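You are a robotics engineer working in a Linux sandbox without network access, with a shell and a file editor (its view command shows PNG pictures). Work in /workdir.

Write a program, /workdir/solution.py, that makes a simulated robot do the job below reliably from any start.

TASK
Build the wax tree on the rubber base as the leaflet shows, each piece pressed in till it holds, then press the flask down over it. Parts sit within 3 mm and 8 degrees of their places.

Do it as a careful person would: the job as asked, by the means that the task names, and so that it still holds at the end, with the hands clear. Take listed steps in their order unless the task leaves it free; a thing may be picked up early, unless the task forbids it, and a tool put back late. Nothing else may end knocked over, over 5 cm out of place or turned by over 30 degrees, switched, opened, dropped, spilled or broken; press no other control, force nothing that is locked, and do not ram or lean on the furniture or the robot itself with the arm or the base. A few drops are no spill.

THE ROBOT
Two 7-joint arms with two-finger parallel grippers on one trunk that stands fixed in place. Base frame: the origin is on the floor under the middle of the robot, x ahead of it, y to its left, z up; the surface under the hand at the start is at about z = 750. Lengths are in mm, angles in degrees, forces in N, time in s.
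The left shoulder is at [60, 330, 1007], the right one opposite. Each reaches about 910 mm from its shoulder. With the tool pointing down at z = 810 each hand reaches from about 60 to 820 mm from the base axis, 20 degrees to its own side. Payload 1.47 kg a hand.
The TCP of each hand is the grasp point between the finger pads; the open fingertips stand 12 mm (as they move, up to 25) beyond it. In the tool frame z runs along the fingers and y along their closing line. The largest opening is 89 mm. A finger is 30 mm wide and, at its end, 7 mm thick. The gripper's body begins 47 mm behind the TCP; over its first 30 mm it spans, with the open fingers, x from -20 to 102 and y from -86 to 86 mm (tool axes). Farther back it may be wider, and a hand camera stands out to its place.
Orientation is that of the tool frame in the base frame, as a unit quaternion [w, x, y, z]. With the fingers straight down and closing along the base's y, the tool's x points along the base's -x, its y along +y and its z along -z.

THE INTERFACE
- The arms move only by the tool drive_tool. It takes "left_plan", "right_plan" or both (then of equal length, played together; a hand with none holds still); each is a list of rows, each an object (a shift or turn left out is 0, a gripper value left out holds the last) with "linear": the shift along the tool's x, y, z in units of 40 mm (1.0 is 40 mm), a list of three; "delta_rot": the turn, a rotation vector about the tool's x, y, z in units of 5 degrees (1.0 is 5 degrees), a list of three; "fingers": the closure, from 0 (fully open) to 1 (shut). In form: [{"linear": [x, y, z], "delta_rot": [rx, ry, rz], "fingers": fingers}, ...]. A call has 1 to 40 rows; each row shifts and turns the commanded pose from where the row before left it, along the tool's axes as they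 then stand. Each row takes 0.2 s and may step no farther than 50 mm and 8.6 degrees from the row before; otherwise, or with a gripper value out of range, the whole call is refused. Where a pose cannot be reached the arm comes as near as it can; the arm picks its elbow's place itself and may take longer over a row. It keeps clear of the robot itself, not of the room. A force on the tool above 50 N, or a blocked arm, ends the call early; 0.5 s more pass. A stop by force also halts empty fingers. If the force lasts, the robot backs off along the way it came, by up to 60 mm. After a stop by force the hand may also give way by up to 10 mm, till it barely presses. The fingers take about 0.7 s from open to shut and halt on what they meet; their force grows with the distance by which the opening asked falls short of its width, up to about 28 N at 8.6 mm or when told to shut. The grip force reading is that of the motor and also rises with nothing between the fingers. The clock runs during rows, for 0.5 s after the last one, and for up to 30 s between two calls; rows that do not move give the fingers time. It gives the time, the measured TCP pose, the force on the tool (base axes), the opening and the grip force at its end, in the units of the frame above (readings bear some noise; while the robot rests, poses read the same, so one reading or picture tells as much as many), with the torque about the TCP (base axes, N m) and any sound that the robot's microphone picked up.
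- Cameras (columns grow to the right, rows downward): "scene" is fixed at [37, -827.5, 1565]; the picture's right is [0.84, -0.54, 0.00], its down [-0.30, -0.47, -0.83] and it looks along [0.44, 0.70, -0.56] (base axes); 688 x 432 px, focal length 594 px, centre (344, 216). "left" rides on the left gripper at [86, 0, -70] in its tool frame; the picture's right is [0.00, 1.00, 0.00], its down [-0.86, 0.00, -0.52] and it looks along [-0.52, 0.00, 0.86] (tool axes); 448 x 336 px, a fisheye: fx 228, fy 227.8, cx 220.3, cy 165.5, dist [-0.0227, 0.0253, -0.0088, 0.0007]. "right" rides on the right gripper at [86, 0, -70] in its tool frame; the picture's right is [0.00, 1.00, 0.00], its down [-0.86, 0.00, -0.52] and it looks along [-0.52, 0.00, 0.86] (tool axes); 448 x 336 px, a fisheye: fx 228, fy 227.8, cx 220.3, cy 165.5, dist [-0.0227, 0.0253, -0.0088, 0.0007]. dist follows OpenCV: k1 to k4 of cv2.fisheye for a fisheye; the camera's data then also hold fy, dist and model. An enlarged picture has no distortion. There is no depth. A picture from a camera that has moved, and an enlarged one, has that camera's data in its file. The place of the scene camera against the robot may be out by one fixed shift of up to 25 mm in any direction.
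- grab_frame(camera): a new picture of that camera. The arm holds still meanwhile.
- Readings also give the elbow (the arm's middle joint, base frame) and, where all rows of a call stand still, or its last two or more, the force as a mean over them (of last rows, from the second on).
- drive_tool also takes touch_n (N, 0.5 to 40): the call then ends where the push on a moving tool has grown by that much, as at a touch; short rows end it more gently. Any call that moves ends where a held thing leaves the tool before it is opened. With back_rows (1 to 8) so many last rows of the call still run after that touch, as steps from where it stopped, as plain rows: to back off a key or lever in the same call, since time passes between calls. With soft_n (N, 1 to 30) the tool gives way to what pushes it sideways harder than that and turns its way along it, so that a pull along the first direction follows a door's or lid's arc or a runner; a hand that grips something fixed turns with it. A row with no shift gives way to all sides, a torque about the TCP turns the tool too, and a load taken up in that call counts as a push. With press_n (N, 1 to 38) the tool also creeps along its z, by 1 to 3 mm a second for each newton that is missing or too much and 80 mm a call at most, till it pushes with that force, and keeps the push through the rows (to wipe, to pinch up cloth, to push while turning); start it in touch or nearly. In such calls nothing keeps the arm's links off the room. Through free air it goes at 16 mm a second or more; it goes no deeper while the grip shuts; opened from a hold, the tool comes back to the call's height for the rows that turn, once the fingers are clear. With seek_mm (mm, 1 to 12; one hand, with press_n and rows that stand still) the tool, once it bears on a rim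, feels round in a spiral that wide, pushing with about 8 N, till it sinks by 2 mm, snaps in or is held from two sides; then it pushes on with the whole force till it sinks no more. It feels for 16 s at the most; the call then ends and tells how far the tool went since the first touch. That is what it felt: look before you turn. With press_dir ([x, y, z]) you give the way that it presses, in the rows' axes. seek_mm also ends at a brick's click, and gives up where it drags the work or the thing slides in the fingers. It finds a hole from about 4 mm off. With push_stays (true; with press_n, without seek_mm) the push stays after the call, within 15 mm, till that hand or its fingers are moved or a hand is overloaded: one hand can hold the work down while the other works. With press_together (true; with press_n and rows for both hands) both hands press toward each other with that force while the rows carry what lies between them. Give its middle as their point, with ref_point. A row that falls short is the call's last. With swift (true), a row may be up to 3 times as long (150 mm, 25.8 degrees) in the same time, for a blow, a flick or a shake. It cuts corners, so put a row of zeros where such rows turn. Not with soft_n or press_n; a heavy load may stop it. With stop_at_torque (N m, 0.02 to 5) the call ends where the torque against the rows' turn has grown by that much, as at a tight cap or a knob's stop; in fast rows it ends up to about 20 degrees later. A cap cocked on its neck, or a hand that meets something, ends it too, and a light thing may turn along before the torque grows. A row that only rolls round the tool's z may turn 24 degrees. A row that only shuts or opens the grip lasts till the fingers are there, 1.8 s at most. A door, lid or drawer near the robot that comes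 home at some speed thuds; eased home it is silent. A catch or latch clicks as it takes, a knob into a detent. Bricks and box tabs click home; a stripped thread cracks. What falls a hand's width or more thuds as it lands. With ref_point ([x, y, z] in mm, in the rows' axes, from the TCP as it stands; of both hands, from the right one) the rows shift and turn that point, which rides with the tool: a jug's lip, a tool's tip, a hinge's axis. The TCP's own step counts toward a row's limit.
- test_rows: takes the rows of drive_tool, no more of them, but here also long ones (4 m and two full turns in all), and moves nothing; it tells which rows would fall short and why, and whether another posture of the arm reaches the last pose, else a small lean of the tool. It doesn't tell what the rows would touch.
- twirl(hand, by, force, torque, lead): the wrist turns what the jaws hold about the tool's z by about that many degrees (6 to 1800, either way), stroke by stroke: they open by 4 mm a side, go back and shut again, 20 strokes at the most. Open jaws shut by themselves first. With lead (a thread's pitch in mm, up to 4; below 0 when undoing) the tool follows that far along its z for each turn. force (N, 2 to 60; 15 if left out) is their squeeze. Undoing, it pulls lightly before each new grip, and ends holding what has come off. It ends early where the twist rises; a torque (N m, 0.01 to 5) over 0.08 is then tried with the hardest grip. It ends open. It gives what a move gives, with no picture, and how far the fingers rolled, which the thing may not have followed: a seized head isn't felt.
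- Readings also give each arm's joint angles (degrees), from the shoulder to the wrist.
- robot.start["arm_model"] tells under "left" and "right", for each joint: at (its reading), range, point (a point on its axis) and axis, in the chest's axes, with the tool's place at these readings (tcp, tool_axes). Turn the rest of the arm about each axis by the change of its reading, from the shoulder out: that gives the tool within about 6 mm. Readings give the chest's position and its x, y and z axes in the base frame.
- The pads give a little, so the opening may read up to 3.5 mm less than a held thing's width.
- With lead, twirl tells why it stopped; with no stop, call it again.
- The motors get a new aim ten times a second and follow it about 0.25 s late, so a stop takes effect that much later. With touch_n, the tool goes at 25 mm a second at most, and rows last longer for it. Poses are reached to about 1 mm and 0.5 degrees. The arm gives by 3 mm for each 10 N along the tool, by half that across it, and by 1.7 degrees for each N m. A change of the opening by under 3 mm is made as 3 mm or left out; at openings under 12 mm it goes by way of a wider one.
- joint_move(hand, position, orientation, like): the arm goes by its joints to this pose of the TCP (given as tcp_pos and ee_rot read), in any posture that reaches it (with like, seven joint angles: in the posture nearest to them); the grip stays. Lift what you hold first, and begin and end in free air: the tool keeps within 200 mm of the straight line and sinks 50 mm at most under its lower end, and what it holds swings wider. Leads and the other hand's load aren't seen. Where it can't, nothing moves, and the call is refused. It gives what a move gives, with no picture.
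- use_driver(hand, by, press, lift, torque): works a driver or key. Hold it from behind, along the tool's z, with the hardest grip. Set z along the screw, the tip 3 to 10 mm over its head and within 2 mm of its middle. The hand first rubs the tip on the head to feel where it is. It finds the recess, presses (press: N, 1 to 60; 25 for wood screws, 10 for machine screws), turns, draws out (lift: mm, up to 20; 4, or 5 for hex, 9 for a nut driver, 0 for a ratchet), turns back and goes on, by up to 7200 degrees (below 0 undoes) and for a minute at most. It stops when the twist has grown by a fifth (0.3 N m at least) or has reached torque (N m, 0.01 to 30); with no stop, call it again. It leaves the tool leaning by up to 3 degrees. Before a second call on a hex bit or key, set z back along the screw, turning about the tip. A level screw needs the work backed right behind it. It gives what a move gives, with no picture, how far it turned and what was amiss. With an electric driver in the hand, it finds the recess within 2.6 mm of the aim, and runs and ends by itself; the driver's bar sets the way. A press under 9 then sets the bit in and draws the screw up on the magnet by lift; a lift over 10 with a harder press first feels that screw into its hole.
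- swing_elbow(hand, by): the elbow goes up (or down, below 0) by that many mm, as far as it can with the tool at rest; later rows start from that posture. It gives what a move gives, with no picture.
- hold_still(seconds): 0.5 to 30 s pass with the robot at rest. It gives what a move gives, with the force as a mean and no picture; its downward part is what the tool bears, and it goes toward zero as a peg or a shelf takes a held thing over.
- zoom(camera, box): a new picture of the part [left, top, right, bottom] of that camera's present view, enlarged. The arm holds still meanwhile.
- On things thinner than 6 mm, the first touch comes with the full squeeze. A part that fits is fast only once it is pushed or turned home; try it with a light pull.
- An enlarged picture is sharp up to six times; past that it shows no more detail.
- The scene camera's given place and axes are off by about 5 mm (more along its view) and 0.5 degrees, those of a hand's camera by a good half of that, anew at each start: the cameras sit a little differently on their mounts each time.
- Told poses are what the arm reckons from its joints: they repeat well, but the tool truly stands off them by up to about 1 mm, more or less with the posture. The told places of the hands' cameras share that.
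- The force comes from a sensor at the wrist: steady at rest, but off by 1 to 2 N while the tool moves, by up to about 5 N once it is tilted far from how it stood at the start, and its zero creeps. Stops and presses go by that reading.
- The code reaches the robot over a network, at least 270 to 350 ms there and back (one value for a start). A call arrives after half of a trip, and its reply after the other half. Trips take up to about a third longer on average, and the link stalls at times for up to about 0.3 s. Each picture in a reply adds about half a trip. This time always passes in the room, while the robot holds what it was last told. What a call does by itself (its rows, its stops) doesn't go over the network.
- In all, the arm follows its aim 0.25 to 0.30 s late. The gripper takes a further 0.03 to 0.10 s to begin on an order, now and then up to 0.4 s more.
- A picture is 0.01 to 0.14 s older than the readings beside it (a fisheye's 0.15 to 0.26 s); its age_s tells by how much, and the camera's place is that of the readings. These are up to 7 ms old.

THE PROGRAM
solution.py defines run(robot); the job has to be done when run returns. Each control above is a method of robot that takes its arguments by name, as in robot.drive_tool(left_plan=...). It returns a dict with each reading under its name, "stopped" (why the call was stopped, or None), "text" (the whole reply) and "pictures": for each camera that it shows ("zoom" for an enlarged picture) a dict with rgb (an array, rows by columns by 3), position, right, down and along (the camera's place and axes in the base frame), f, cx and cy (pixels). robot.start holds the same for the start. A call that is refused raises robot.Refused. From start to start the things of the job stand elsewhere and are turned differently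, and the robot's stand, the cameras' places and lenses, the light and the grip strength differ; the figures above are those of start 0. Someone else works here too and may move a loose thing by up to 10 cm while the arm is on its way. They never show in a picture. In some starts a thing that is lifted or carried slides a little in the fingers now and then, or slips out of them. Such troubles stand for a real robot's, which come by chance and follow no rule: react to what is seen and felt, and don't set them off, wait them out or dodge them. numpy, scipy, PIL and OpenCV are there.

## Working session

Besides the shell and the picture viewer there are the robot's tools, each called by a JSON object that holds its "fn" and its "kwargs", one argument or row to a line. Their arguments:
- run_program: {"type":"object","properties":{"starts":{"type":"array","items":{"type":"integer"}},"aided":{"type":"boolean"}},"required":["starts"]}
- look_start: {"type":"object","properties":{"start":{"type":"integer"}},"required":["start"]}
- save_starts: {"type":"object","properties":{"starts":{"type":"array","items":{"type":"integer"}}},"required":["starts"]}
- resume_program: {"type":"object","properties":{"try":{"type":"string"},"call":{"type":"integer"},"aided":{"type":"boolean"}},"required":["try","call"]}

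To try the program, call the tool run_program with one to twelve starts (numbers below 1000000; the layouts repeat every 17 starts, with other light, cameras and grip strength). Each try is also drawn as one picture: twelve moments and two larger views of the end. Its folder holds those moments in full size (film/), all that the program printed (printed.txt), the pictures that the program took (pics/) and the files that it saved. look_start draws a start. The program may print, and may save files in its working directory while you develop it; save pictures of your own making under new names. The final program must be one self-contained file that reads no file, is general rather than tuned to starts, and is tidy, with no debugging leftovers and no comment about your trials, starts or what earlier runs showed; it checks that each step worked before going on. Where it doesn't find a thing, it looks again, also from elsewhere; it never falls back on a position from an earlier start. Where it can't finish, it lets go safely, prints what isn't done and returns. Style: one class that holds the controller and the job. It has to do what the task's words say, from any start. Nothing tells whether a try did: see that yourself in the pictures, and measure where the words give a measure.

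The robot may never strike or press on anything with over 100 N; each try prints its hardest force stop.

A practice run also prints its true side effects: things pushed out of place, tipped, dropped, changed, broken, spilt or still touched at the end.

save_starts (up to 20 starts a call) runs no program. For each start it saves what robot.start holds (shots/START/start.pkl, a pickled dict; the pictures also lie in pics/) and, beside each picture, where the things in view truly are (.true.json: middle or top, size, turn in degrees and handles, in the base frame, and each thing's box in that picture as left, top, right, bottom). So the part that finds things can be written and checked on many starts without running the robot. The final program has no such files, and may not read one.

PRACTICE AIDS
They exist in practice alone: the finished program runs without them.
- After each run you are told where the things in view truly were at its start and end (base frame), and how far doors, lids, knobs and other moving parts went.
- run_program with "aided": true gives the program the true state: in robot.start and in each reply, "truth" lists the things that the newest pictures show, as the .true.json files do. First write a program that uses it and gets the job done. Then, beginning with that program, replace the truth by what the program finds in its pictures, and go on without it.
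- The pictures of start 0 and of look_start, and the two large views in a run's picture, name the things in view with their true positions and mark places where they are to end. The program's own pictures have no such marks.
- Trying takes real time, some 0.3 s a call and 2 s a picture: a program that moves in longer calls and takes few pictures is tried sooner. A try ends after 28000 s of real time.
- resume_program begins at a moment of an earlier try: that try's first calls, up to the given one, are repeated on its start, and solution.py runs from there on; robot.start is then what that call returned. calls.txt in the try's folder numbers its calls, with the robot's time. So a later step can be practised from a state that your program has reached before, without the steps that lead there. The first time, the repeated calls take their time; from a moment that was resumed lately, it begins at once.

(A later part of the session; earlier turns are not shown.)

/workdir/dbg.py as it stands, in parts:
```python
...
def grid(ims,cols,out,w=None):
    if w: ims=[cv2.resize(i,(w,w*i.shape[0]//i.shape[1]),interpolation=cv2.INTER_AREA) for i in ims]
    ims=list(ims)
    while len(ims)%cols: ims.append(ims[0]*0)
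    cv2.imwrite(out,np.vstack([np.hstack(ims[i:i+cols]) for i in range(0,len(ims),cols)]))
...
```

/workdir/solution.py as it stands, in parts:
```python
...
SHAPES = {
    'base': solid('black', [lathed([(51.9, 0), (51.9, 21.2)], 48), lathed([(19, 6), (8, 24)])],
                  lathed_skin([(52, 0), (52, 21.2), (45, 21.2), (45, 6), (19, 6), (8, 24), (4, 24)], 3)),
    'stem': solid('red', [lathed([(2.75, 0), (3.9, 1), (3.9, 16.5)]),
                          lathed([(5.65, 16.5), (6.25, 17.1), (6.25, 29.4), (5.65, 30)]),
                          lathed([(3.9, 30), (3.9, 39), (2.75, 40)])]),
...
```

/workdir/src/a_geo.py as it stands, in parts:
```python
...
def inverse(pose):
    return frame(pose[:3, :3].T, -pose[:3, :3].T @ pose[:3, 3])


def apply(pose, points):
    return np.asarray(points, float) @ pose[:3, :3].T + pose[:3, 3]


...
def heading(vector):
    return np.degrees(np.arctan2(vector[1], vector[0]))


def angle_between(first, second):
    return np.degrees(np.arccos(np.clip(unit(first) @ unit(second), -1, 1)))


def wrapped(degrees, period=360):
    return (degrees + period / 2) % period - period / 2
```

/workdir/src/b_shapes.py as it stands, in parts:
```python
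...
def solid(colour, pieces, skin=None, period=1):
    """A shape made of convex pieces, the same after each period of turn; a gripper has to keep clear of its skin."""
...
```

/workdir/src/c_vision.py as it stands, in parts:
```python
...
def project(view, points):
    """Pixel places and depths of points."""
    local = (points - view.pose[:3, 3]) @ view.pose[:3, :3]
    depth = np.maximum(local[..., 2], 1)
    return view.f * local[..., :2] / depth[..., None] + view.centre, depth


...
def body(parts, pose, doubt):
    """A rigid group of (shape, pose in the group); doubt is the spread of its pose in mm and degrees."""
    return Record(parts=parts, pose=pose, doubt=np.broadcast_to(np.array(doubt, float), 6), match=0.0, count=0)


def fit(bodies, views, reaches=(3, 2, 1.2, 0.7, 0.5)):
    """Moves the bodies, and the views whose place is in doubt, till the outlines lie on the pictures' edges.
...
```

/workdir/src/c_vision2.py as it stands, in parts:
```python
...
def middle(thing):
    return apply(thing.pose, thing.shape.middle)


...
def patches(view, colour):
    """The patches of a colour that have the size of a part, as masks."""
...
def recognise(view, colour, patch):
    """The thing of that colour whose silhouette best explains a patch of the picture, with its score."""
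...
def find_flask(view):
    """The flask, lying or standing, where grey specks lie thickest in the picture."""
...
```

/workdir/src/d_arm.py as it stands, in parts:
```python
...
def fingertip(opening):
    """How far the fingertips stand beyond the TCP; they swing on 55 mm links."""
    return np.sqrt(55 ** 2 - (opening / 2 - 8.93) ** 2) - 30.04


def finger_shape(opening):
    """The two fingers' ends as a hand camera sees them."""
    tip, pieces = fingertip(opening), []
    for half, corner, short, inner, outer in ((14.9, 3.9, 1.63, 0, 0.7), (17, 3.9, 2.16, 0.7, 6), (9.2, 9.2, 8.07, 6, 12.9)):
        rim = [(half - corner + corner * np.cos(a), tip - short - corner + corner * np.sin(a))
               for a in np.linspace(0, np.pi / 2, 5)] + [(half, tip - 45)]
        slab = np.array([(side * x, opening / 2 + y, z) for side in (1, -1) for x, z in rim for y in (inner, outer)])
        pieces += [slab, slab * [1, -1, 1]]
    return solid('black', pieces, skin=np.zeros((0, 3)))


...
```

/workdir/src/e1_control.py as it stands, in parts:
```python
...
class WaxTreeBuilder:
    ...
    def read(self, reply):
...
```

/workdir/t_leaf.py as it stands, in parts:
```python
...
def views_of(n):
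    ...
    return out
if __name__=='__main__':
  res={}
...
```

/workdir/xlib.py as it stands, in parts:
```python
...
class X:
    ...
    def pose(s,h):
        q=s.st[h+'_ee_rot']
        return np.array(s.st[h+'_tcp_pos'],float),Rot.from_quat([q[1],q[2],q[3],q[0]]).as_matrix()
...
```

```bash
cd /workdir; cat > t_f.py <<'E'
from t_leaf import *
true={(0,'left'):1.5,(0,'right'):2.7,(1,'left'):-3,(1,'right'):-.2,(2,'left'):3.8,(2,'right'):2.1,(3,'left'):-1.1,(3,'right'):5.1,(4,'left'):1.4,(4,'right'):5.9,(5,'left'):.4,(5,'right'):.9,(6,'left'):6.5,(6,'right'):6.3,(7,'left'):2.7,(7,'right'):4.7,(8,'left'):1.5,(8,'right'):2.8,(9,'left'):2.1,(9,'right'):2.9,(10,'left'):-4.3,(10,'right'):.7,(11,'left'):3.8,(11,'right'):-1.2,(12,'left'):-1.9,(12,'right'):-2.7,(13,'left'):.6,(13,'right'):3,(14,'left'):2.9,(14,'right'):5,(15,'left'):1.4,(15,'right'):.1,(16,'left'):2.9,(16,'right'):-2.3}
F=[(n,v) for n in range(17) for v in views_of(n) if v.l['name']=='fingers']
def shape(opening,L,ex=0):
    tip, pieces = fingertip(opening), []
    for half, corner, short, inner, outer in ((14.9, 3.9, 1.63, 0, 0.7), (17, 3.9, 2.16, 0.7, 6), (9.2, 9.2, 8.07, 6, 12.9)):
        rim = [(half - corner + corner * np.cos(a), tip - short - corner + corner * np.sin(a)) for a in np.linspace(0, np.pi / 2, 5)] + [(half, tip - L)]
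        slab = np.array([(side * x, opening / 2 + y+ex, z) for side in (1, -1) for x, z in rim for y in (inner, outer)])
        pieces += [slab, slab * [1, -1, 1]]
    return solid('black', pieces, skin=np.zeros((0, 3)))
for L,ex in ((45,0),(30,0),(24,0),(30,.2),(30,.3)):
    E=[];M=[]
    for n,v in F:
        v.screens=[]; v.pose=v.l['pose']; v.doubt=3
        b=body([(shape(v.l['opening'],L,ex),np.eye(4))],v.tool,0); fit([b],[v],(4,3,2,1.2,.7,.5))
        d=(inverse(v.l['pose'])@v.pose)[:3,3]; E.append([d[0],d[1],d[2]-true[n,v.l['hand']],v.l['opening']]); M.append(b.match)
    E=np.array(E); print(L,ex,E.mean(0),E.std(0),np.min(M),np.mean(M))
print(E[:,2:].T)
E
python3 t_f.py
```

```text
45 0 [-0.16  0.84  1.98 19.76] [1.92 1.91 0.86 0.31] 0.4118673647469459 0.6688377468531875
30 0 [-0.15  0.81  1.91 19.76] [1.93 1.91 0.89 0.31] 0.3562231759656652 0.6261107987163091
24 0 [-0.14  0.77  1.68 19.76] [1.94 1.92 1.03 0.31] 0.3140096618357488 0.5781713458159271
30 0.2 [-0.14  0.63  0.95 19.76] [1.89 1.93 0.9  0.31] 0.35434782608695653 0.561553290050986
30 0.3 [-0.13  0.54  0.44 19.76] [1.89 1.94 0.89 0.31] 0.26593406593406593 0.5144158023731856
[[ 0.51  0.71  0.23 -0.59 -0.3   0.37 -0.27  1.33 -0.16  0.8   1.3  -0.66  0.74 -1.93  0.68 -1.02  1.12  0.86  1.53 -1.02  1.15  2.55 -0.07  0.42  0.61  0.99  0.94
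  -0.27  0.32 -0.38  1.6   1.32  1.25  0.25]
 [19.6  19.6  19.6  20.4  19.6  20.4  19.6  19.6  20.3  19.5  19.8  20.5  19.6  19.6  19.5  19.5  20.4  19.6  19.6  19.6  19.7  19.7  19.6  19.6  19.6  19.6  19.7
  19.7  19.6  19.6  19.6  19.6  19.7  20.5 ]]
```

```bash
cd /workdir; python3 - <<'E'
s=open('/workdir/src/d_arm.py').read()
s=s.replace("((14.9, 3.9, 1.63, 0, 0.7), (17, 3.9, 2.16, 0.7, 6), (9.2, 9.2, 8.07, 6, 12.9))","((13.8, 4, 0.1, 0.15, 0.9), (15.9, 4, 0.65, 0.9, 6.3), (8, 9.3, 6.7, 6.3, 13.3))").replace("[(half, tip - 45)]","[(half, tip - 36)]")
open('/workdir/src/d_arm.py','w').write(s)
s=open('t_f.py').read()
s=s.replace("((45,0),(30,0),(24,0),(30,.2),(30,.3))","((45,0),)").replace("shape(v.l['opening'],L,ex)","finger_shape(v.l['opening'])")
open('t_f.py','w').write(s)
E
python3 t_f.py | head -1
cat > t_zoom.py <<'E'
from t_leaf import *
from multiprocessing import Pool
cv2.setNumThreads(1)
def one(n):
    out=[]
    for v in views_of(n):
        nm=v.l['name']
        if nm in('survey','fingers'): continue
        ts=[t for t in v.l['truth'] if t['name']==nm]
        if not ts: continue
        t=min(ts,key=lambda t:np.linalg.norm(project(v,np.array(t['centre']))[0]-224))
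        t0=time.time()
        if 'flask' in nm: r=[find_flask(v)]
        else:
            c=[s.colour for k,s in SHAPES.items() if k.split()[0] in nm][0]
            r=[recognise(v,c,p) for p in patches(v,c)]
        if not r: print(n,nm,'none'); continue
        th=min(r,key=lambda th:np.linalg.norm(middle(th)-t['centre'])); P=th.pose
        tilt=angle_between(P[:3,2],Z)
        yaw=wrapped(heading(P[:3,2])-t['yaw']) if tilt>45 else wrapped(heading(P[:3,0])-t['yaw'],72 if 'tier' in nm else 180)
        out.append((n,th.kind,nm,th.score,th.match,middle(th)-t['centre'],tilt-t['tilt'],yaw,time.time()-t0,len(r)))
    return out
if __name__=='__main__':
    with Pool(2) as P: R=sum(P.map(one,range(17)),[])
    for k in SHAPES:
        r=[x for x in R if x[1]==k]
        print(k,len(r),'score',np.percentile([x[3] for x in r],[0,10,50]),'err',np.mean([x[5] for x in r],0),np.std([x[5] for x in r],0),'t %.1f'%np.mean([x[8] for x in r]))
        if k!='base': print('   yaw',np.int32(np.round(sorted(x[7] for x in r))).tolist())
        for x in r:
            if x[3]<.55 or np.linalg.norm(x[5])>6 or abs(x[6])>5 or k.split()[0] not in x[2]: print('   ',x[0],x[2],'%.2f %.2f'%x[3:5],x[5],'%.0f %.0f'%x[6:8],x[9])
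E
OMP_NUM_THREADS=1 python3 t_zoom.py
```

```text
45 0 [-0.15  0.78  2.06 19.76] [1.92 1.96 0.87 0.31] 0.3793103448275862 0.5934517981187978
base 17 score [0.27 0.65 0.98] err [ 1.84 -1.81 -0.  ] [8.51 2.13 0.  ] t 0.0
    1 rubber sprue base 0.39 0.08 [17.61 -1.14  0.  ] 0 -2 1
    8 rubber sprue base 0.82 0.71 [-3.09 -6.07 -0.  ] 0 -19 1
    15 rubber sprue base 0.89 0.83 [-3.57 -6.02 -0.  ] 0 -23 1
    16 rubber sprue base 0.27 0.05 [30.22 -2.84 -0.  ] 0 -5 1
stem 18 score [0.71 0.88 0.93] err [-1.28 -1.04 -1.83] [1.4  2.48 4.85] t 0.2
   yaw [-180, -180, -180, -180, -180, -180, -179, -179, -179, -179, -164, 178, 179, 179, 179, 179, 180, 180]
    2 red wax tier 0.71 0.71 [ -4.18  -9.22 -21.66] 90 -164 2
    15 wax stem 0.91 1.00 [-4.05 -4.88  0.42] -1 -179 1
red tier 16 score [0.76 0.77 0.88] err [-1.65  0.84 -3.33] [2.54 2.23 0.88] t 0.2
   yaw [15, 18, 18, 18, 18, 18, 18, 18, 18, 18, 18, 18, 19, 19, 19, 20]
    6 red wax tier 0.93 1.00 [ 0.18  4.45 -5.54] 1 18 1
    8 red wax tier 0.88 0.95 [-6.76 -1.71 -3.24] -0 19 1
    10 red wax tier 0.88 0.95 [-4.7  -0.23 -4.51] -0 19 1
yellow tier 17 score [0.62 0.73 0.86] err [-1.2  0.2 -2.8] [1.94 2.09 1.52] t 0.1
   yaw [18, 18, 18, 18, 18, 18, 18, 18, 18, 18, 18, 18, 18, 18, 18, 19, 19]
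    8 yellow wax tier 0.93 0.98 [-3.1  -3.3  -4.75] 1 18 1
    9 yellow wax tier 0.86 0.95 [ 1.33  4.63 -3.66] 0 18 1
    10 yellow wax tier 0.93 1.00 [-3.51  2.77 -6.57] -0 18 1
    12 yellow wax tier 0.88 0.99 [-3.49  1.58 -4.83] 0 18 1
band 34 score [0.76 0.79 0.82] err [-1.9  -1.35 -0.52] [1.62 1.71 0.22] t 0.2
   yaw [-90, -89, -89, -88, -88, -88, -88, -87, -85, -83, -80, 82, 83, 87, 87, 88, 88, 88, 88, 88, 88, 88, 88, 89, 89, 89, 89, 89, 89, 89, 89, 89, 89, 90]
    1 wax band 0.81 0.87 [-1.84 -1.86 -0.43] 8 82 2
    2 wax band 0.80 0.84 [-1.25 -1.71 -0.29] 8 -80 3
    2 wax band 0.80 0.85 [ 0.45 -2.25 -0.27] 6 83 3
    7 wax band 0.80 0.85 [-5.52  3.13 -0.23] 1 -87 2
    7 wax band 0.82 0.87 [-5.78  2.93 -0.32] 4 -85 3
    10 wax band 0.92 0.97 [-2.1   0.16 -1.04] 6 89 2
    11 wax band 0.80 0.83 [-3.17 -0.91 -0.39] 6 -83 3
signet 85 score [0.47 0.91 0.93] err [-1.54 -0.57 -0.25] [1.64 1.92 0.52] t 0.1
   yaw [-92, -92, -91, -91, -91, -91, -91, -91, -91, -91, -91, -91, -91, -91, -91, -90, -90, -90, -90, -90, -90, -90, -90, -90, -90, -90, -90, -90, -90, -90, -90, -90, -90, -90, -90, -90, -90, -90, -90, -90, -90, -90, -90, -90, -90, -90, -90, -90, -90, -90, -90, -90, -90, -89, -89, -89, -89, -89, -89, -89, -89, -89, -89, -89, -89, -89, -89, -89, -89, -89, -89, -89, -89, -89, -89, -89, -89, -89, -89, -89, -88, -88, -88, -88, 92]
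    7 wax signet 0.93 1.00 [-4.18  4.71  0.49] -1 -90 2
    7 wax signet 0.95 1.00 [-3.5   4.91 -0.07] -0 -89 2
    7 wax signet 0.93 1.00 [-4.04  4.87  0.17] -1 -90 2
    14 wax signet 0.47 0.53 [ 6.08  6.61 -2.65] -3 92 1
    15 wax signet 0.93 1.00 [-4.49 -4.64  0.58] -2 -89 1
dome 17 score [0.91 0.93 0.95] err [-1.67 -0.28 -0.08] [1.48 1.88 0.34] t 0.1
   yaw [-91, -91, -91, -90, -90, -90, -90, -90, -90, -90, -90, -90, -90, -90, -90, -90, -89]
    7 wax dome 0.95 1.00 [-2.91  5.52 -0.1 ] 0 -89 1
flask 17 score [0.5  0.62 0.77] err [-1.89 -0.11  0.5 ] [1.3  1.35 0.  ] t 1.3
   yaw [-99, -95, -93, -92, -90, -90, -89, -80, 39, 89, 90, 90, 90, 91, 91, 92, 94]
    0 perforated flask 0.50 0.55 [-2.59 -0.44  0.5 ] -0 89 1
```

```bash
cd /workdir; python3 - <<'E'
s=open('/workdir/src/d_arm.py').read()
s=s.replace("((13.8, 4, 0.1, 0.15, 0.9), (15.9, 4, 0.65, 0.9, 6.3), (8, 9.3, 6.7, 6.3, 13.3))","((15, 4, 0.7, 0.25, 1), (17.2, 4, 1.2, 1, 6.4), (9.4, 9.4, 7.2, 6.4, 13.4))")
open('/workdir/src/d_arm.py','w').write(s)
E
python3 t_f.py | head -1
python3 - <<'E'
from t_leaf import *
ims=[]
for n in range(17):
    for v in views_of(n):
        nm=v.l['name']
        ts=[t for t in v.l['truth'] if t['name']==nm]
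        if not ts: continue
        t=min(ts,key=lambda t:np.linalg.norm(project(v,np.array(t['centre']))[0]-224))
        if 'flask' in nm:
            f=find_flask(v); e=wrapped(heading(f.pose[:3,2])-t['yaw']-90,180)
            if abs(e)>2.5:
                print(n,e,f.score,middle(f)-t['centre'],t['yaw']); im=v.rgb[:,:,::-1].copy()
                for u in project(v,apply(f.pose,SHAPES['flask'].points))[0]: cv2.circle(im,tuple(np.int32(u)),1,(255,255,0),-1)
                ims.append(im)
        if (n==14 and t['tilt']==92) or (n in(1,16) and 'base' in nm):
            print(t); im=v.rgb[:,:,::-1].copy(); im[~v.free]//=2; ims.append(im)
grid(ims,5,'v/a.png',360)
E
```

```text
45 0 [-0.16 -0.17  0.12 19.76] [1.95 1.96 0.88 0.31] 0.4069097888675624 0.6428288257268985
1 -2.9101471845751803 0.7999619488491821 [-0.46 -0.71  0.5 ] -179.0
{'name': 'rubber sprue base', 'centre': [613.0, 169.0, 762.0], 'size': [104.0, 104.0, 24.0], 'yaw': -175.0, 'tilt': 0, 'foot_top_z': [750.0, 774.0]}
3 -50.752282188885715 0.8330085299888664 [ 1.16 -2.69  0.5 ] 146.0
5 -5.567729670341691 0.7893191083516135 [-2.26 -0.07  0.5 ] -167.0
7 3.783684446686891 0.9557592475161231 [-1.93  3.18  0.5 ] -69.0
9 -9.422411978388595 0.8546373430482137 [-0.37 -0.38  0.5 ] -112.0
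12 9.7494464859775 0.8693361156258104 [ 1.45 -1.09  0.5 ] -128.0
{'name': 'wax signet', 'centre': [552.0, -95.0, 755.0], 'size': [20.0, 10.0, 37.0], 'yaw': 140.0, 'tilt': 92, 'foot_top_z': [750.0, 761.0]}
{'name': 'rubber sprue base', 'centre': [602.0, 124.0, 762.0], 'size': [104.0, 104.0, 24.0], 'yaw': -171.0, 'tilt': 0, 'foot_top_z': [750.0, 774.0]}
```

View /workdir/v/a.png

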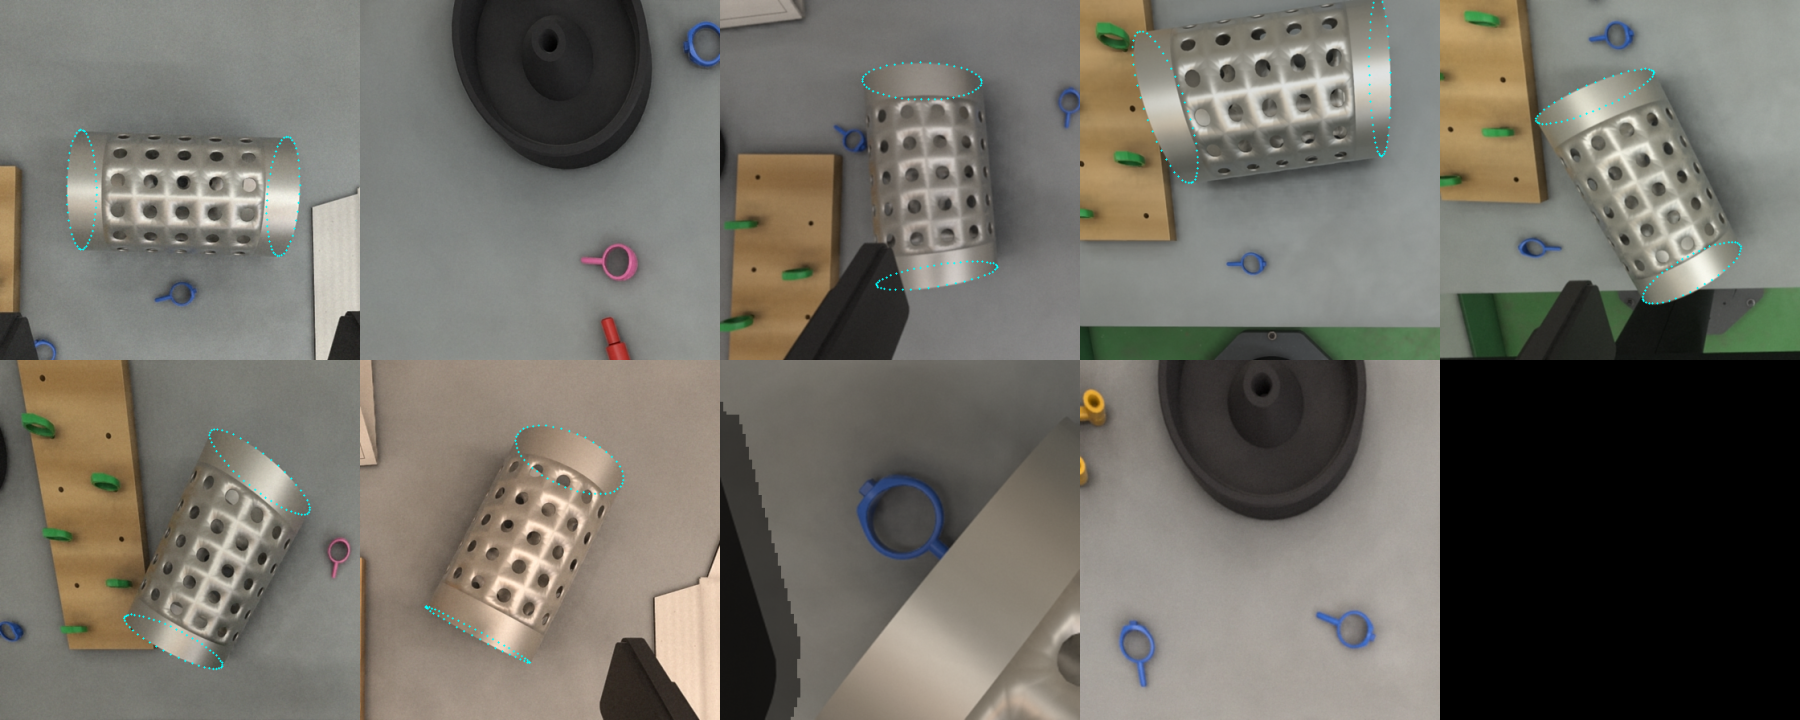

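```bash
cd /workdir && ls -la . src dev && cat mk.sh && wc -l src/*
```

```text
.:
total 868
drwxr-xr-x  9 agent agent   4096 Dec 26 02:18 .
drwxr-xr-x 22 root  root    4096 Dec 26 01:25 ..
-rw-r--r--  1 agent agent   1347 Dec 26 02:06 dbg.py
drwxr-xr-x  2 agent agent   4096 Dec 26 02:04 dev
-rw-r--r--  1 agent agent   1814 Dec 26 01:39 e1.py
-rw-r--r--  1 agent agent   2018 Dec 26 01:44 fingerfit.py
-rw-r--r--  1 agent agent    482 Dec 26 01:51 lay.py
-rw-r--r--  1 agent agent   2876 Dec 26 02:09 leaf.pkl
-rw-r--r--  1 agent agent    196 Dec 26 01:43 m3.pkl
-rwxr-xr-x  1 agent agent     94 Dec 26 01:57 mk.sh
-rw-r--r--  1 agent agent    617 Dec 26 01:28 mont.py
drwxr-xr-x  2 agent agent   4096 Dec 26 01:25 pics
-rw-r--r--  1 agent agent 733205 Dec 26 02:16 rec.pkl
drwxr-xr-x 27 agent agent   4096 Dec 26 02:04 runs
-rw-r--r--  1 agent agent   6009 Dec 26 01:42 shapefit.py
-rw-r--r--  1 agent agent   3814 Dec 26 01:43 shapefit2.py
-rw-r--r--  1 agent agent   3377 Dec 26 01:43 shapelib.py
drwxr-xr-x 19 agent agent   4096 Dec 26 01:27 shots
-rw-r--r--  1 agent agent  30178 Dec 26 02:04 solution.py
drwxr-xr-x  2 agent agent   4096 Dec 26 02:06 src
drwxr-xr-x  3 agent agent   4096 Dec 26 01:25 start0
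-rw-r--r--  1 agent agent   1634 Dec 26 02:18 t_f.py
-rw-r--r--  1 agent agent   1299 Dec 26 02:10 t_leaf.py
-rw-r--r--  1 agent agent   1038 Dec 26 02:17 t_mount.py
-rw-r--r--  1 agent agent   1227 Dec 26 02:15 t_rec.py
-rw-r--r--  1 agent agent    922 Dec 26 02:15 t_rec2.py
-rw-r--r--  1 agent agent   1586 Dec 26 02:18 t_zoom.py
drwxr-xr-x  2 agent agent   4096 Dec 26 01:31 v
-rw-r--r--  1 agent agent   3314 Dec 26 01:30 xlib.py

dev:
total 16
drwxr-xr-x 2 agent agent 4096 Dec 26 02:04 .
drwxr-xr-x 9 agent agent 4096 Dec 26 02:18 ..
-rw-r--r-- 1 agent agent 1556 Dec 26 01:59 survey0.py
-rw-r--r-- 1 agent agent  613 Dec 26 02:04 t1.py

src:
total 64
drwxr-xr-x 2 agent agent  4096 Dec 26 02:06 .
drwxr-xr-x 9 agent agent  4096 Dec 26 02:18 ..
-rw-r--r-- 1 agent agent  1902 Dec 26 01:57 a_geo.py
-rw-r--r-- 1 agent agent  4744 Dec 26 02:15 b_shapes.py
-rw-r--r-- 1 agent agent  9875 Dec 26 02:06 c_vision.py
-rw-r--r-- 1 agent agent 10422 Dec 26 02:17 c_vision2.py
-rw-r--r-- 1 agent agent  8598 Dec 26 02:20 d_arm.py
-rw-r--r-- 1 agent agent  4977 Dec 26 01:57 e1_control.py
#!/bin/bash
# ./mk.sh [dev file]  -> solution.py
cd /workdir; cat src/*.py "$@" > solution.py
   68 src/a_geo.py
   90 src/b_shapes.py
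  185 src/c_vision.py
  186 src/c_vision2.py
  160 src/d_arm.py
   93 src/e1_control.py
  782 total
```

```bash
cd /workdir && cat src/a_geo.py src/b_shapes.py src/c_vision.py
```

```text
"""Builds the wax tree of the leaflet on its rubber base and presses the flask down over it."""
from types import SimpleNamespace as Record

import cv2
import numpy as np
from scipy.spatial import ConvexHull
from scipy.spatial.transform import Rotation

X, Y, Z = np.eye(3)


# ---------------------------------------------------------------- poses (4 x 4 matrices, mm)

def unit(vector):
    return np.asarray(vector, float) / np.linalg.norm(vector)


def frame(rotation=np.eye(3), origin=(0, 0, 0)):
    pose = np.eye(4)
    pose[:3, :3], pose[:3, 3] = rotation, origin
    return pose


def shift(vector):
    return frame(origin=vector)


def turn(axis, degrees):
    return frame(Rotation.from_rotvec(np.radians(degrees) * np.asarray(axis, float)).as_matrix())


def inverse(pose):
    return frame(pose[:3, :3].T, -pose[:3, :3].T @ pose[:3, 3])


def apply(pose, points):
    return np.asarray(points, float) @ pose[:3, :3].T + pose[:3, 3]


def difference(start, end):
    """The shift (mm) and rotation vector (degrees), in base axes, from one pose to another."""
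    spin = Rotation.from_matrix(end[:3, :3] @ start[:3, :3].T).as_rotvec(degrees=True)
    return np.r_[end[:3, 3] - start[:3, 3], spin]


def nudged(pose, change):
    """The pose after a shift and a turn about its own origin, both in base axes."""
    spin = Rotation.from_rotvec(change[3:], degrees=True).as_matrix()
    return frame(spin @ pose[:3, :3], pose[:3, 3] + change[:3])


def between(low, high):
    """A pose straight over the low one, on the way up to the high one."""
    return shift(0.5 * (high[2, 3] - low[2, 3]) * Z) @ low


def heading(vector):
    return np.degrees(np.arctan2(vector[1], vector[0]))


def angle_between(first, second):
    return np.degrees(np.arccos(np.clip(unit(first) @ unit(second), -1, 1)))


def wrapped(degrees, period=360):
    return (degrees + period / 2) % period - period / 2


# ---------------------------------------------------------------- shapes (z up the axis; rings lie in y-z)

TABLE = 750.0
BOARD_HEIGHT = 14.0
RING_CENTRE = 23.7
RING_RADIUS = 10.2
CUP_CIRCLE = 27.0
CUP_HEIGHT = 14.5
FLASK_RADIUS = 44.5
FLASK_LENGTH = 150.0
FLASK_BAND = 22.0
FLASK_HOLES = 14
FLASK_HOLE_PITCH = 21.2
LEAFLET_WIDTH = 420.0


def lathed(profile, sides=20):
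    """The corners of a solid of revolution with this (radius, height) profile."""
    angles = np.linspace(0, 2 * np.pi, sides, endpoint=False)
    return np.array([(r * np.cos(a), r * np.sin(a), z) for r, z in profile for a in angles])


def thinned(points, spacing):
    return points[np.unique(np.round(points / spacing), axis=0, return_index=True)[1]]


def lathed_skin(profile, spacing):
    """Points all over a surface of revolution."""
    rings = [spot for start, end in zip(profile, profile[1:])
             for spot in np.linspace(start, end, int(np.hypot(*np.subtract(end, start)) / spacing) + 2)]
    return np.vstack([lathed([spot], int(2 * np.pi * spot[0] / spacing) + 1) for spot in rings])


def solid(colour, pieces, skin=None, period=1):
    """A shape made of convex pieces, the same after each period of turn; a gripper has to keep clear of its skin."""
    ends = np.cumsum([len(piece) for piece in pieces])
    if skin is None:
        edges = np.vstack([piece[ConvexHull(piece).simplices[:, pair]] for piece in pieces for pair in ([0, 1], [1, 2], [2, 0])])
        skin = thinned(np.linspace(edges[:, 0], edges[:, 1], 20).reshape(-1, 3), 1.8)
    return Record(colour=colour, points=np.vstack(pieces), skin=skin, period=period, middle=np.vstack(pieces)[:, 2].max() / 2 * Z,
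                  pieces=[np.arange(end - len(piece), end) for end, piece in zip(ends, pieces)])


def sunk(shape, depth):
    """What shows of a shape whose lower end is in a hole."""
    return Record(**{**vars(shape), 'points': np.maximum(shape.points, [-np.inf, -np.inf, depth])})


def tier_shape(colour, shoulder, top):
    pieces = [lathed([(7.28, 0), (7.28, 12)]), lathed([(6.42, 12), (6.42, shoulder - 0.5), (5.9, shoulder)]), lathed(top)]
    cup = lathed([(4.67, 0), (4.67, CUP_HEIGHT)]) + CUP_CIRCLE * X
    arm = lathed([(2.63, 5), (2.63, CUP_CIRCLE - 2)], 10)[:, ::-1] + 2.9 * Z
    return solid(colour, pieces + [apply(turn(Z, 72 * k), piece) for k in range(5) for piece in (cup, arm)], period=72)


def ring_shape(colour, bore, sections, extras=()):
    """A ring on its peg; a section is its angle from the peg, half width, outer radius and bevel."""
    def section(angle):
        half, outer, bevel = (np.interp(abs(angle), *np.array(sections).T[[0, column]]) for column in (1, 2, 3))
        way = np.array([0, np.sin(np.radians(angle)), -np.cos(np.radians(angle))])
        return [side * x * X + r * way + RING_CENTRE * Z
                for side in (1, -1) for x, r in ((half, bore), (half, outer - bevel), (0.4 * half, outer))]
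    angles = np.linspace(-180, 180, 17 if len(sections) > 6 else 25)
    pieces = [np.array(section(start) + section(end)) for start, end in zip(angles, angles[1:])]
    return solid(colour, pieces + [lathed([(1.05, 0), (1.75, 0.8), (1.75, RING_CENTRE - 9.5)], 12), *extras], period=180)


def box_corners(low, high):
    return np.array([(x, y, z) for x in (low[0], high[0]) for y in (low[1], high[1]) for z in (low[2], high[2])], float)


SHAPES = {
    'base': solid('black', [lathed([(51.9, 0), (51.9, 21.2)], 48), lathed([(19, 6), (8, 24)])],
                  lathed_skin([(52, 0), (52, 21.2), (45, 21.2), (45, 6), (19, 6), (8, 24), (4, 24)], 3)),
    'stem': solid('red', [lathed([(2.75, 0), (3.9, 1), (3.9, 16.5)]),
                          lathed([(5.65, 16.5), (6.25, 17.1), (6.25, 29.4), (5.65, 30)]),
                          lathed([(3.9, 30), (3.9, 39), (2.75, 40)])]),
    'red tier': tier_shape('red', 46.4, [(3.93, 46.4), (3.93, 55.2), (3.1, 56)]),
    'yellow tier': tier_shape('yellow', 38, [(4.7, 38), (4.7, 46.2)]),
    'band': ring_shape('green', 8.75, [(22.5 * k, 2.7, 10.8 if k % 2 else 10.0, 0.25) for k in range(9)]),
    'signet': ring_shape('blue', 8.55, [(0, 1.3, 10.2, 0.45), (90, 1.4, 10.2, 0.5), (120, 1.65, 10.3, 0.5),
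                                        (150, 3.2, 11.45, 0.3), (180, 4.95, 10.85, 0.3)],
                         [box_corners((-1.8, -1.8, 34), (1.8, 1.8, 36.8))]),
    'dome': ring_shape('pink', 8.36, [(0, 1.6, 10.2, 0.3), (45, 1.7, 10.2, 0.3), (90, 2.2, 10.35, 0.5),
                                      (120, 3.3, 10.75, 0.5), (150, 5.4, 11.35, 1.1), (180, 6.0, 11.7, 1.1)]),
    'flask': solid('grey', [lathed([(FLASK_RADIUS, 0), (FLASK_RADIUS, FLASK_LENGTH)], 48)],
                   lathed_skin([(FLASK_RADIUS, 0), (FLASK_RADIUS, FLASK_LENGTH)], 5)),
}


# ---------------------------------------------------------------- pictures

# Shares of red and blue in a colour, once the table is balanced to grey.
HUES = {'grey': (0.333, 0.333), 'wood': (0.415, 0.24), 'yellow': (0.50, 0.125), 'red': (0.58, 0.20),
        'green': (0.25, 0.26), 'blue': (0.20, 0.51), 'pink': (0.44, 0.32)}
COLOURS = [None, 'black', *HUES]


def make_view(picture, pose, balance):
    """An enlarged picture with its true camera pose, as hue and brightness."""
    rgb = cv2.GaussianBlur(picture['rgb'].astype(np.float32), (0, 0), 0.8) * np.float32(balance)
    total = rgb.sum(axis=2) + 24
    return Record(pose=pose, f=picture['f'], centre=np.array([picture['cx'], picture['cy']]) - 0.5,
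                  hue=(rgb[..., ::2] + 8) / total[..., None], light=rgb.mean(axis=2),
                  size=rgb.shape[:2], screens=[], doubt=0.0, likeness={}, rgb=picture['rgb'])


def likeness(view, colour):
    """For each pixel how much it is of that colour, from 0 to 1."""
    if colour not in view.likeness:
        if colour == 'black':
            share = 0.5 + 4 * (0.5 - view.light / np.percentile(view.light, 85))
            share = np.minimum(share, 2 * likeness(view, 'grey') + 0.2)
        else:
            own, share = np.float32(HUES[colour]), 1
            for other in (np.float32(hue) for name, hue in HUES.items() if name != colour):
                way = (own - other) / np.sum((own - other) ** 2)
                share = np.minimum(share, 2 * (view.hue @ way - other @ way) - 0.5)
        view.likeness[colour] = np.clip(share, 0, 1).astype(np.float32)
    return view.likeness[colour]


def project(view, points):
    """Pixel places and depths of points."""
    local = (points - view.pose[:3, 3]) @ view.pose[:3, :3]
    depth = np.maximum(local[..., 2], 1)
    return view.f * local[..., :2] / depth[..., None] + view.centre, depth


def sight(view, pixels):
    """Directions in which pixels are seen."""
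    flat = (np.asarray(pixels, float) - view.centre) / view.f
    return np.concatenate([flat, np.ones_like(flat[..., :1])], axis=-1) @ view.pose[:3, :3].T


def at_height(view, pixels, height):
    """Where the lines of sight through pixels meet a level plane."""
    ray = sight(view, pixels)
    return view.pose[:3, 3] + ray * (height - view.pose[2, 3]) / np.minimum(ray[..., 2:], -1e-3)


def sample(image, pixels, nearest=False):
    places = np.float32(pixels).reshape(len(pixels), -1, 2)
    values = cv2.remap(image, places, None, cv2.INTER_NEAREST if nearest else cv2.INTER_LINEAR,
                       borderMode=cv2.BORDER_REPLICATE)
    return values.reshape(pixels.shape[:-1] + image.shape[2:])


def in_picture(view, pixels, margin=0):
    return np.all((pixels >= margin) & (pixels < np.array(view.size[::-1]) - 1 - margin), axis=-1)


def screened(view, points):
    """Which points are hidden by one of the view's screens: boxes such as the fingers."""
    hidden = np.zeros(len(points), bool)
    for pose, low, high in view.screens:
        eye = apply(inverse(pose), view.pose[:3, 3])
        ray = apply(inverse(pose), points) - eye + 1e-9
        ends = np.stack([(low - eye) / ray, (high - eye) / ray])
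        enter, leave = ends.min(axis=0).max(axis=1), ends.max(axis=0).min(axis=1)
        hidden |= (enter < leave) & (enter < 1) & (leave > 0)
    return hidden


def paint(view, placed):
    """Draws (shape, pose) pairs far to near: a picture of their numbers from 1, and each piece's hull."""
    hulls = []
    for number, (shape, pose) in enumerate(placed):
        pixels, depth = project(view, apply(pose, shape.points))
        pixels = np.float32(np.clip(pixels, -5000, 5000))
        for piece in shape.pieces:
            corners = piece[cv2.convexHull(pixels[piece], returnPoints=False)[:, 0]]
            hulls.append((depth[piece].mean(), number, corners, pixels[corners]))
    numbers = np.zeros(view.size, np.uint8)
    for _, number, _, pixels in sorted(hulls, key=lambda hull: -hull[0]):
        cv2.fillConvexPoly(numbers, np.int32(np.round(pixels * 16)), number + 1, shift=4)
    return numbers, hulls


def outlines(view, placed):
    """For each placed shape the points of its outline that should show, and the outward normals."""
    numbers, hulls = paint(view, placed)
    colours = np.array([0] + [COLOURS.index(shape.colour) for shape, _ in placed])
    found = []
    for number, (shape, pose) in enumerate(placed):
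        own = [hull for hull in hulls if hull[1] == number]
        first = np.concatenate([hull[2] for hull in own])
        second = np.concatenate([np.roll(hull[2], -1) for hull in own])
        start = np.concatenate([hull[3] for hull in own])
        edge = np.concatenate([np.roll(hull[3], -1, axis=0) for hull in own]) - start
        length = np.linalg.norm(edge, axis=1) + 1e-6
        run = np.cumsum(length)
        along = np.arange(1, run[-1], 3.0)
        which = np.searchsorted(run, along)
        part = 1 - ((run[which] - along) / length[which])[:, None]
        pixels = start[which] + part * edge[which]
        normal = (edge[:, ::-1] * [1, -1] / length[:, None])[which]
        keep = np.flatnonzero(in_picture(view, pixels, 5))
        if len(keep):
            probes = pixels[keep, None] + np.array([-1.5, 1.6, 3, 4.5])[:, None] * normal[keep, None]
            probes = sample(numbers, probes, nearest=True)
            keep = keep[(probes[:, 0] == number + 1) & np.all(colours[probes[:, 1:]] != colours[number + 1], axis=1)]
        ends = first[which[keep]], second[which[keep]]
        points = apply(pose, shape.points[ends[0]] * (1 - part[keep]) + shape.points[ends[1]] * part[keep])
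        shown = ~screened(view, points)
        found.append((points[shown], normal[keep][shown]))
    return found


def find_edges(view, colour, pixels, normals, reach):
    """How far along each normal the colour ends, in pixels, and whether it does so within reach."""
    steps = np.arange(-reach - 4, reach + 5)
    places = pixels[:, None] + steps[:, None] * normals[:, None]
    share = sample(likeness(view, colour), places)
    drop = (share[:, 1:-7] + share[:, 2:-6] + share[:, 3:-5] - share[:, 5:-3] - share[:, 6:-2] - share[:, 7:-1]) / 3
    best = np.argmax(drop * (1 - 0.5 * np.abs(steps[4:-4]) / reach), axis=1)
    rows = np.arange(len(best))
    window = places[rows[:, None], best[:, None] + np.arange(1, 8)]
    tone = sample(view.light, window)[..., None] if colour == 'black' else sample(view.hue, window)
    contrast = tone[:, :1] - tone[:, -1:]
    inside = np.sum((tone - tone[:, -1:]) * contrast, axis=2) / (np.sum(contrast ** 2, axis=2) + 1e-9)
    offset = steps[4:-4][best] - 3.5 + np.clip(inside, 0, 1).sum(axis=1)
    return offset, (drop[rows, best] > 0.4) & in_picture(view, window[:, 3], 3)


def body(parts, pose, doubt):
    """A rigid group of (shape, pose in the group); doubt is the spread of its pose in mm and degrees."""
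    return Record(parts=parts, pose=pose, doubt=np.broadcast_to(np.array(doubt, float), 6), match=0.0, count=0)


def fit(bodies, views, reaches=(3, 2, 1.2, 0.7, 0.5)):
    """Moves the bodies, and the views whose place is in doubt, till the outlines lie on the pictures' edges.

    Each round looks for edges within its reach (mm).  A body's match is the share of its outline that agrees.
    """
    movers = bodies + views
    believed = [mover.pose for mover in movers]
    doubt = np.concatenate([one.doubt for one in bodies] + [[view.doubt] * 3 + [0] * 3 for view in views]) + 1e-4
    owners = [index for index, one in enumerate(bodies) for _ in one.parts]
    for reach in reaches:
        placed = [(shape, one.pose @ pose) for one in bodies for shape, pose in one.parts]
        slopes, gaps, spans, counts, whose = [np.zeros((0, len(doubt)))], [[]], [[]], np.zeros(len(bodies)), [[]]
        for column, view in enumerate(views, len(bodies)):
            for index, (shape, _), (points, normals) in zip(owners, placed, outlines(view, placed)):
                if not len(points) or shape.colour == 'grey':
                    continue
                pixels, depth = project(view, points)
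                scale = depth.mean() / view.f
                offset, seen = find_edges(view, shape.colour, pixels, normals, int(np.clip(reach / scale, 3, 40)))
                slant = np.sum(normals * (pixels - view.centre), axis=1) / view.f
                push = np.c_[normals, -slant] @ view.pose[:3, :3].T
                slope = np.zeros((len(points), len(doubt)))
                slope[:, 6 * index:6 * index + 3] = push
                slope[:, 6 * index + 3:6 * index + 6] = np.radians(np.cross(points - bodies[index].pose[:3, 3], push))
                slope[:, 6 * column:6 * column + 3] = -push
                slopes.append(slope[seen])
                gaps.append((offset * depth / view.f)[seen])
                spans.append(np.full(seen.sum(), max(0.25, 1.5 * scale)))
                whose.append(np.full(seen.sum(), index))
                counts[index] += len(points)
        slopes, gaps, spans, whose = map(np.concatenate, (slopes, gaps, spans, whose))
        drift = np.concatenate([difference(then, mover.pose) for then, mover in zip(believed, movers)])
        change = np.zeros(len(doubt))
        for tighten in (0.6, 0.4, 0.25, 0.2):
            weight = (1 + ((gaps - slopes @ change) / np.maximum(spans, tighten * reach)) ** 2) ** -2 / (2 * spans) ** 2
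            normal = (slopes.T * weight) @ slopes + np.diag(doubt ** -2)
            change = np.linalg.solve(normal, (slopes.T * weight) @ gaps - drift / doubt ** 2)
        for mover, step in zip(movers, change.reshape(-1, 6)):
            mover.pose = nudged(mover.pose, step)
    agrees = np.abs(gaps - slopes @ change) < 1.5 * spans
    for index, one in enumerate(bodies):
        one.count = counts[index]
        one.match = np.sum(agrees & (whose == index)) / max(counts[index], 1)
```

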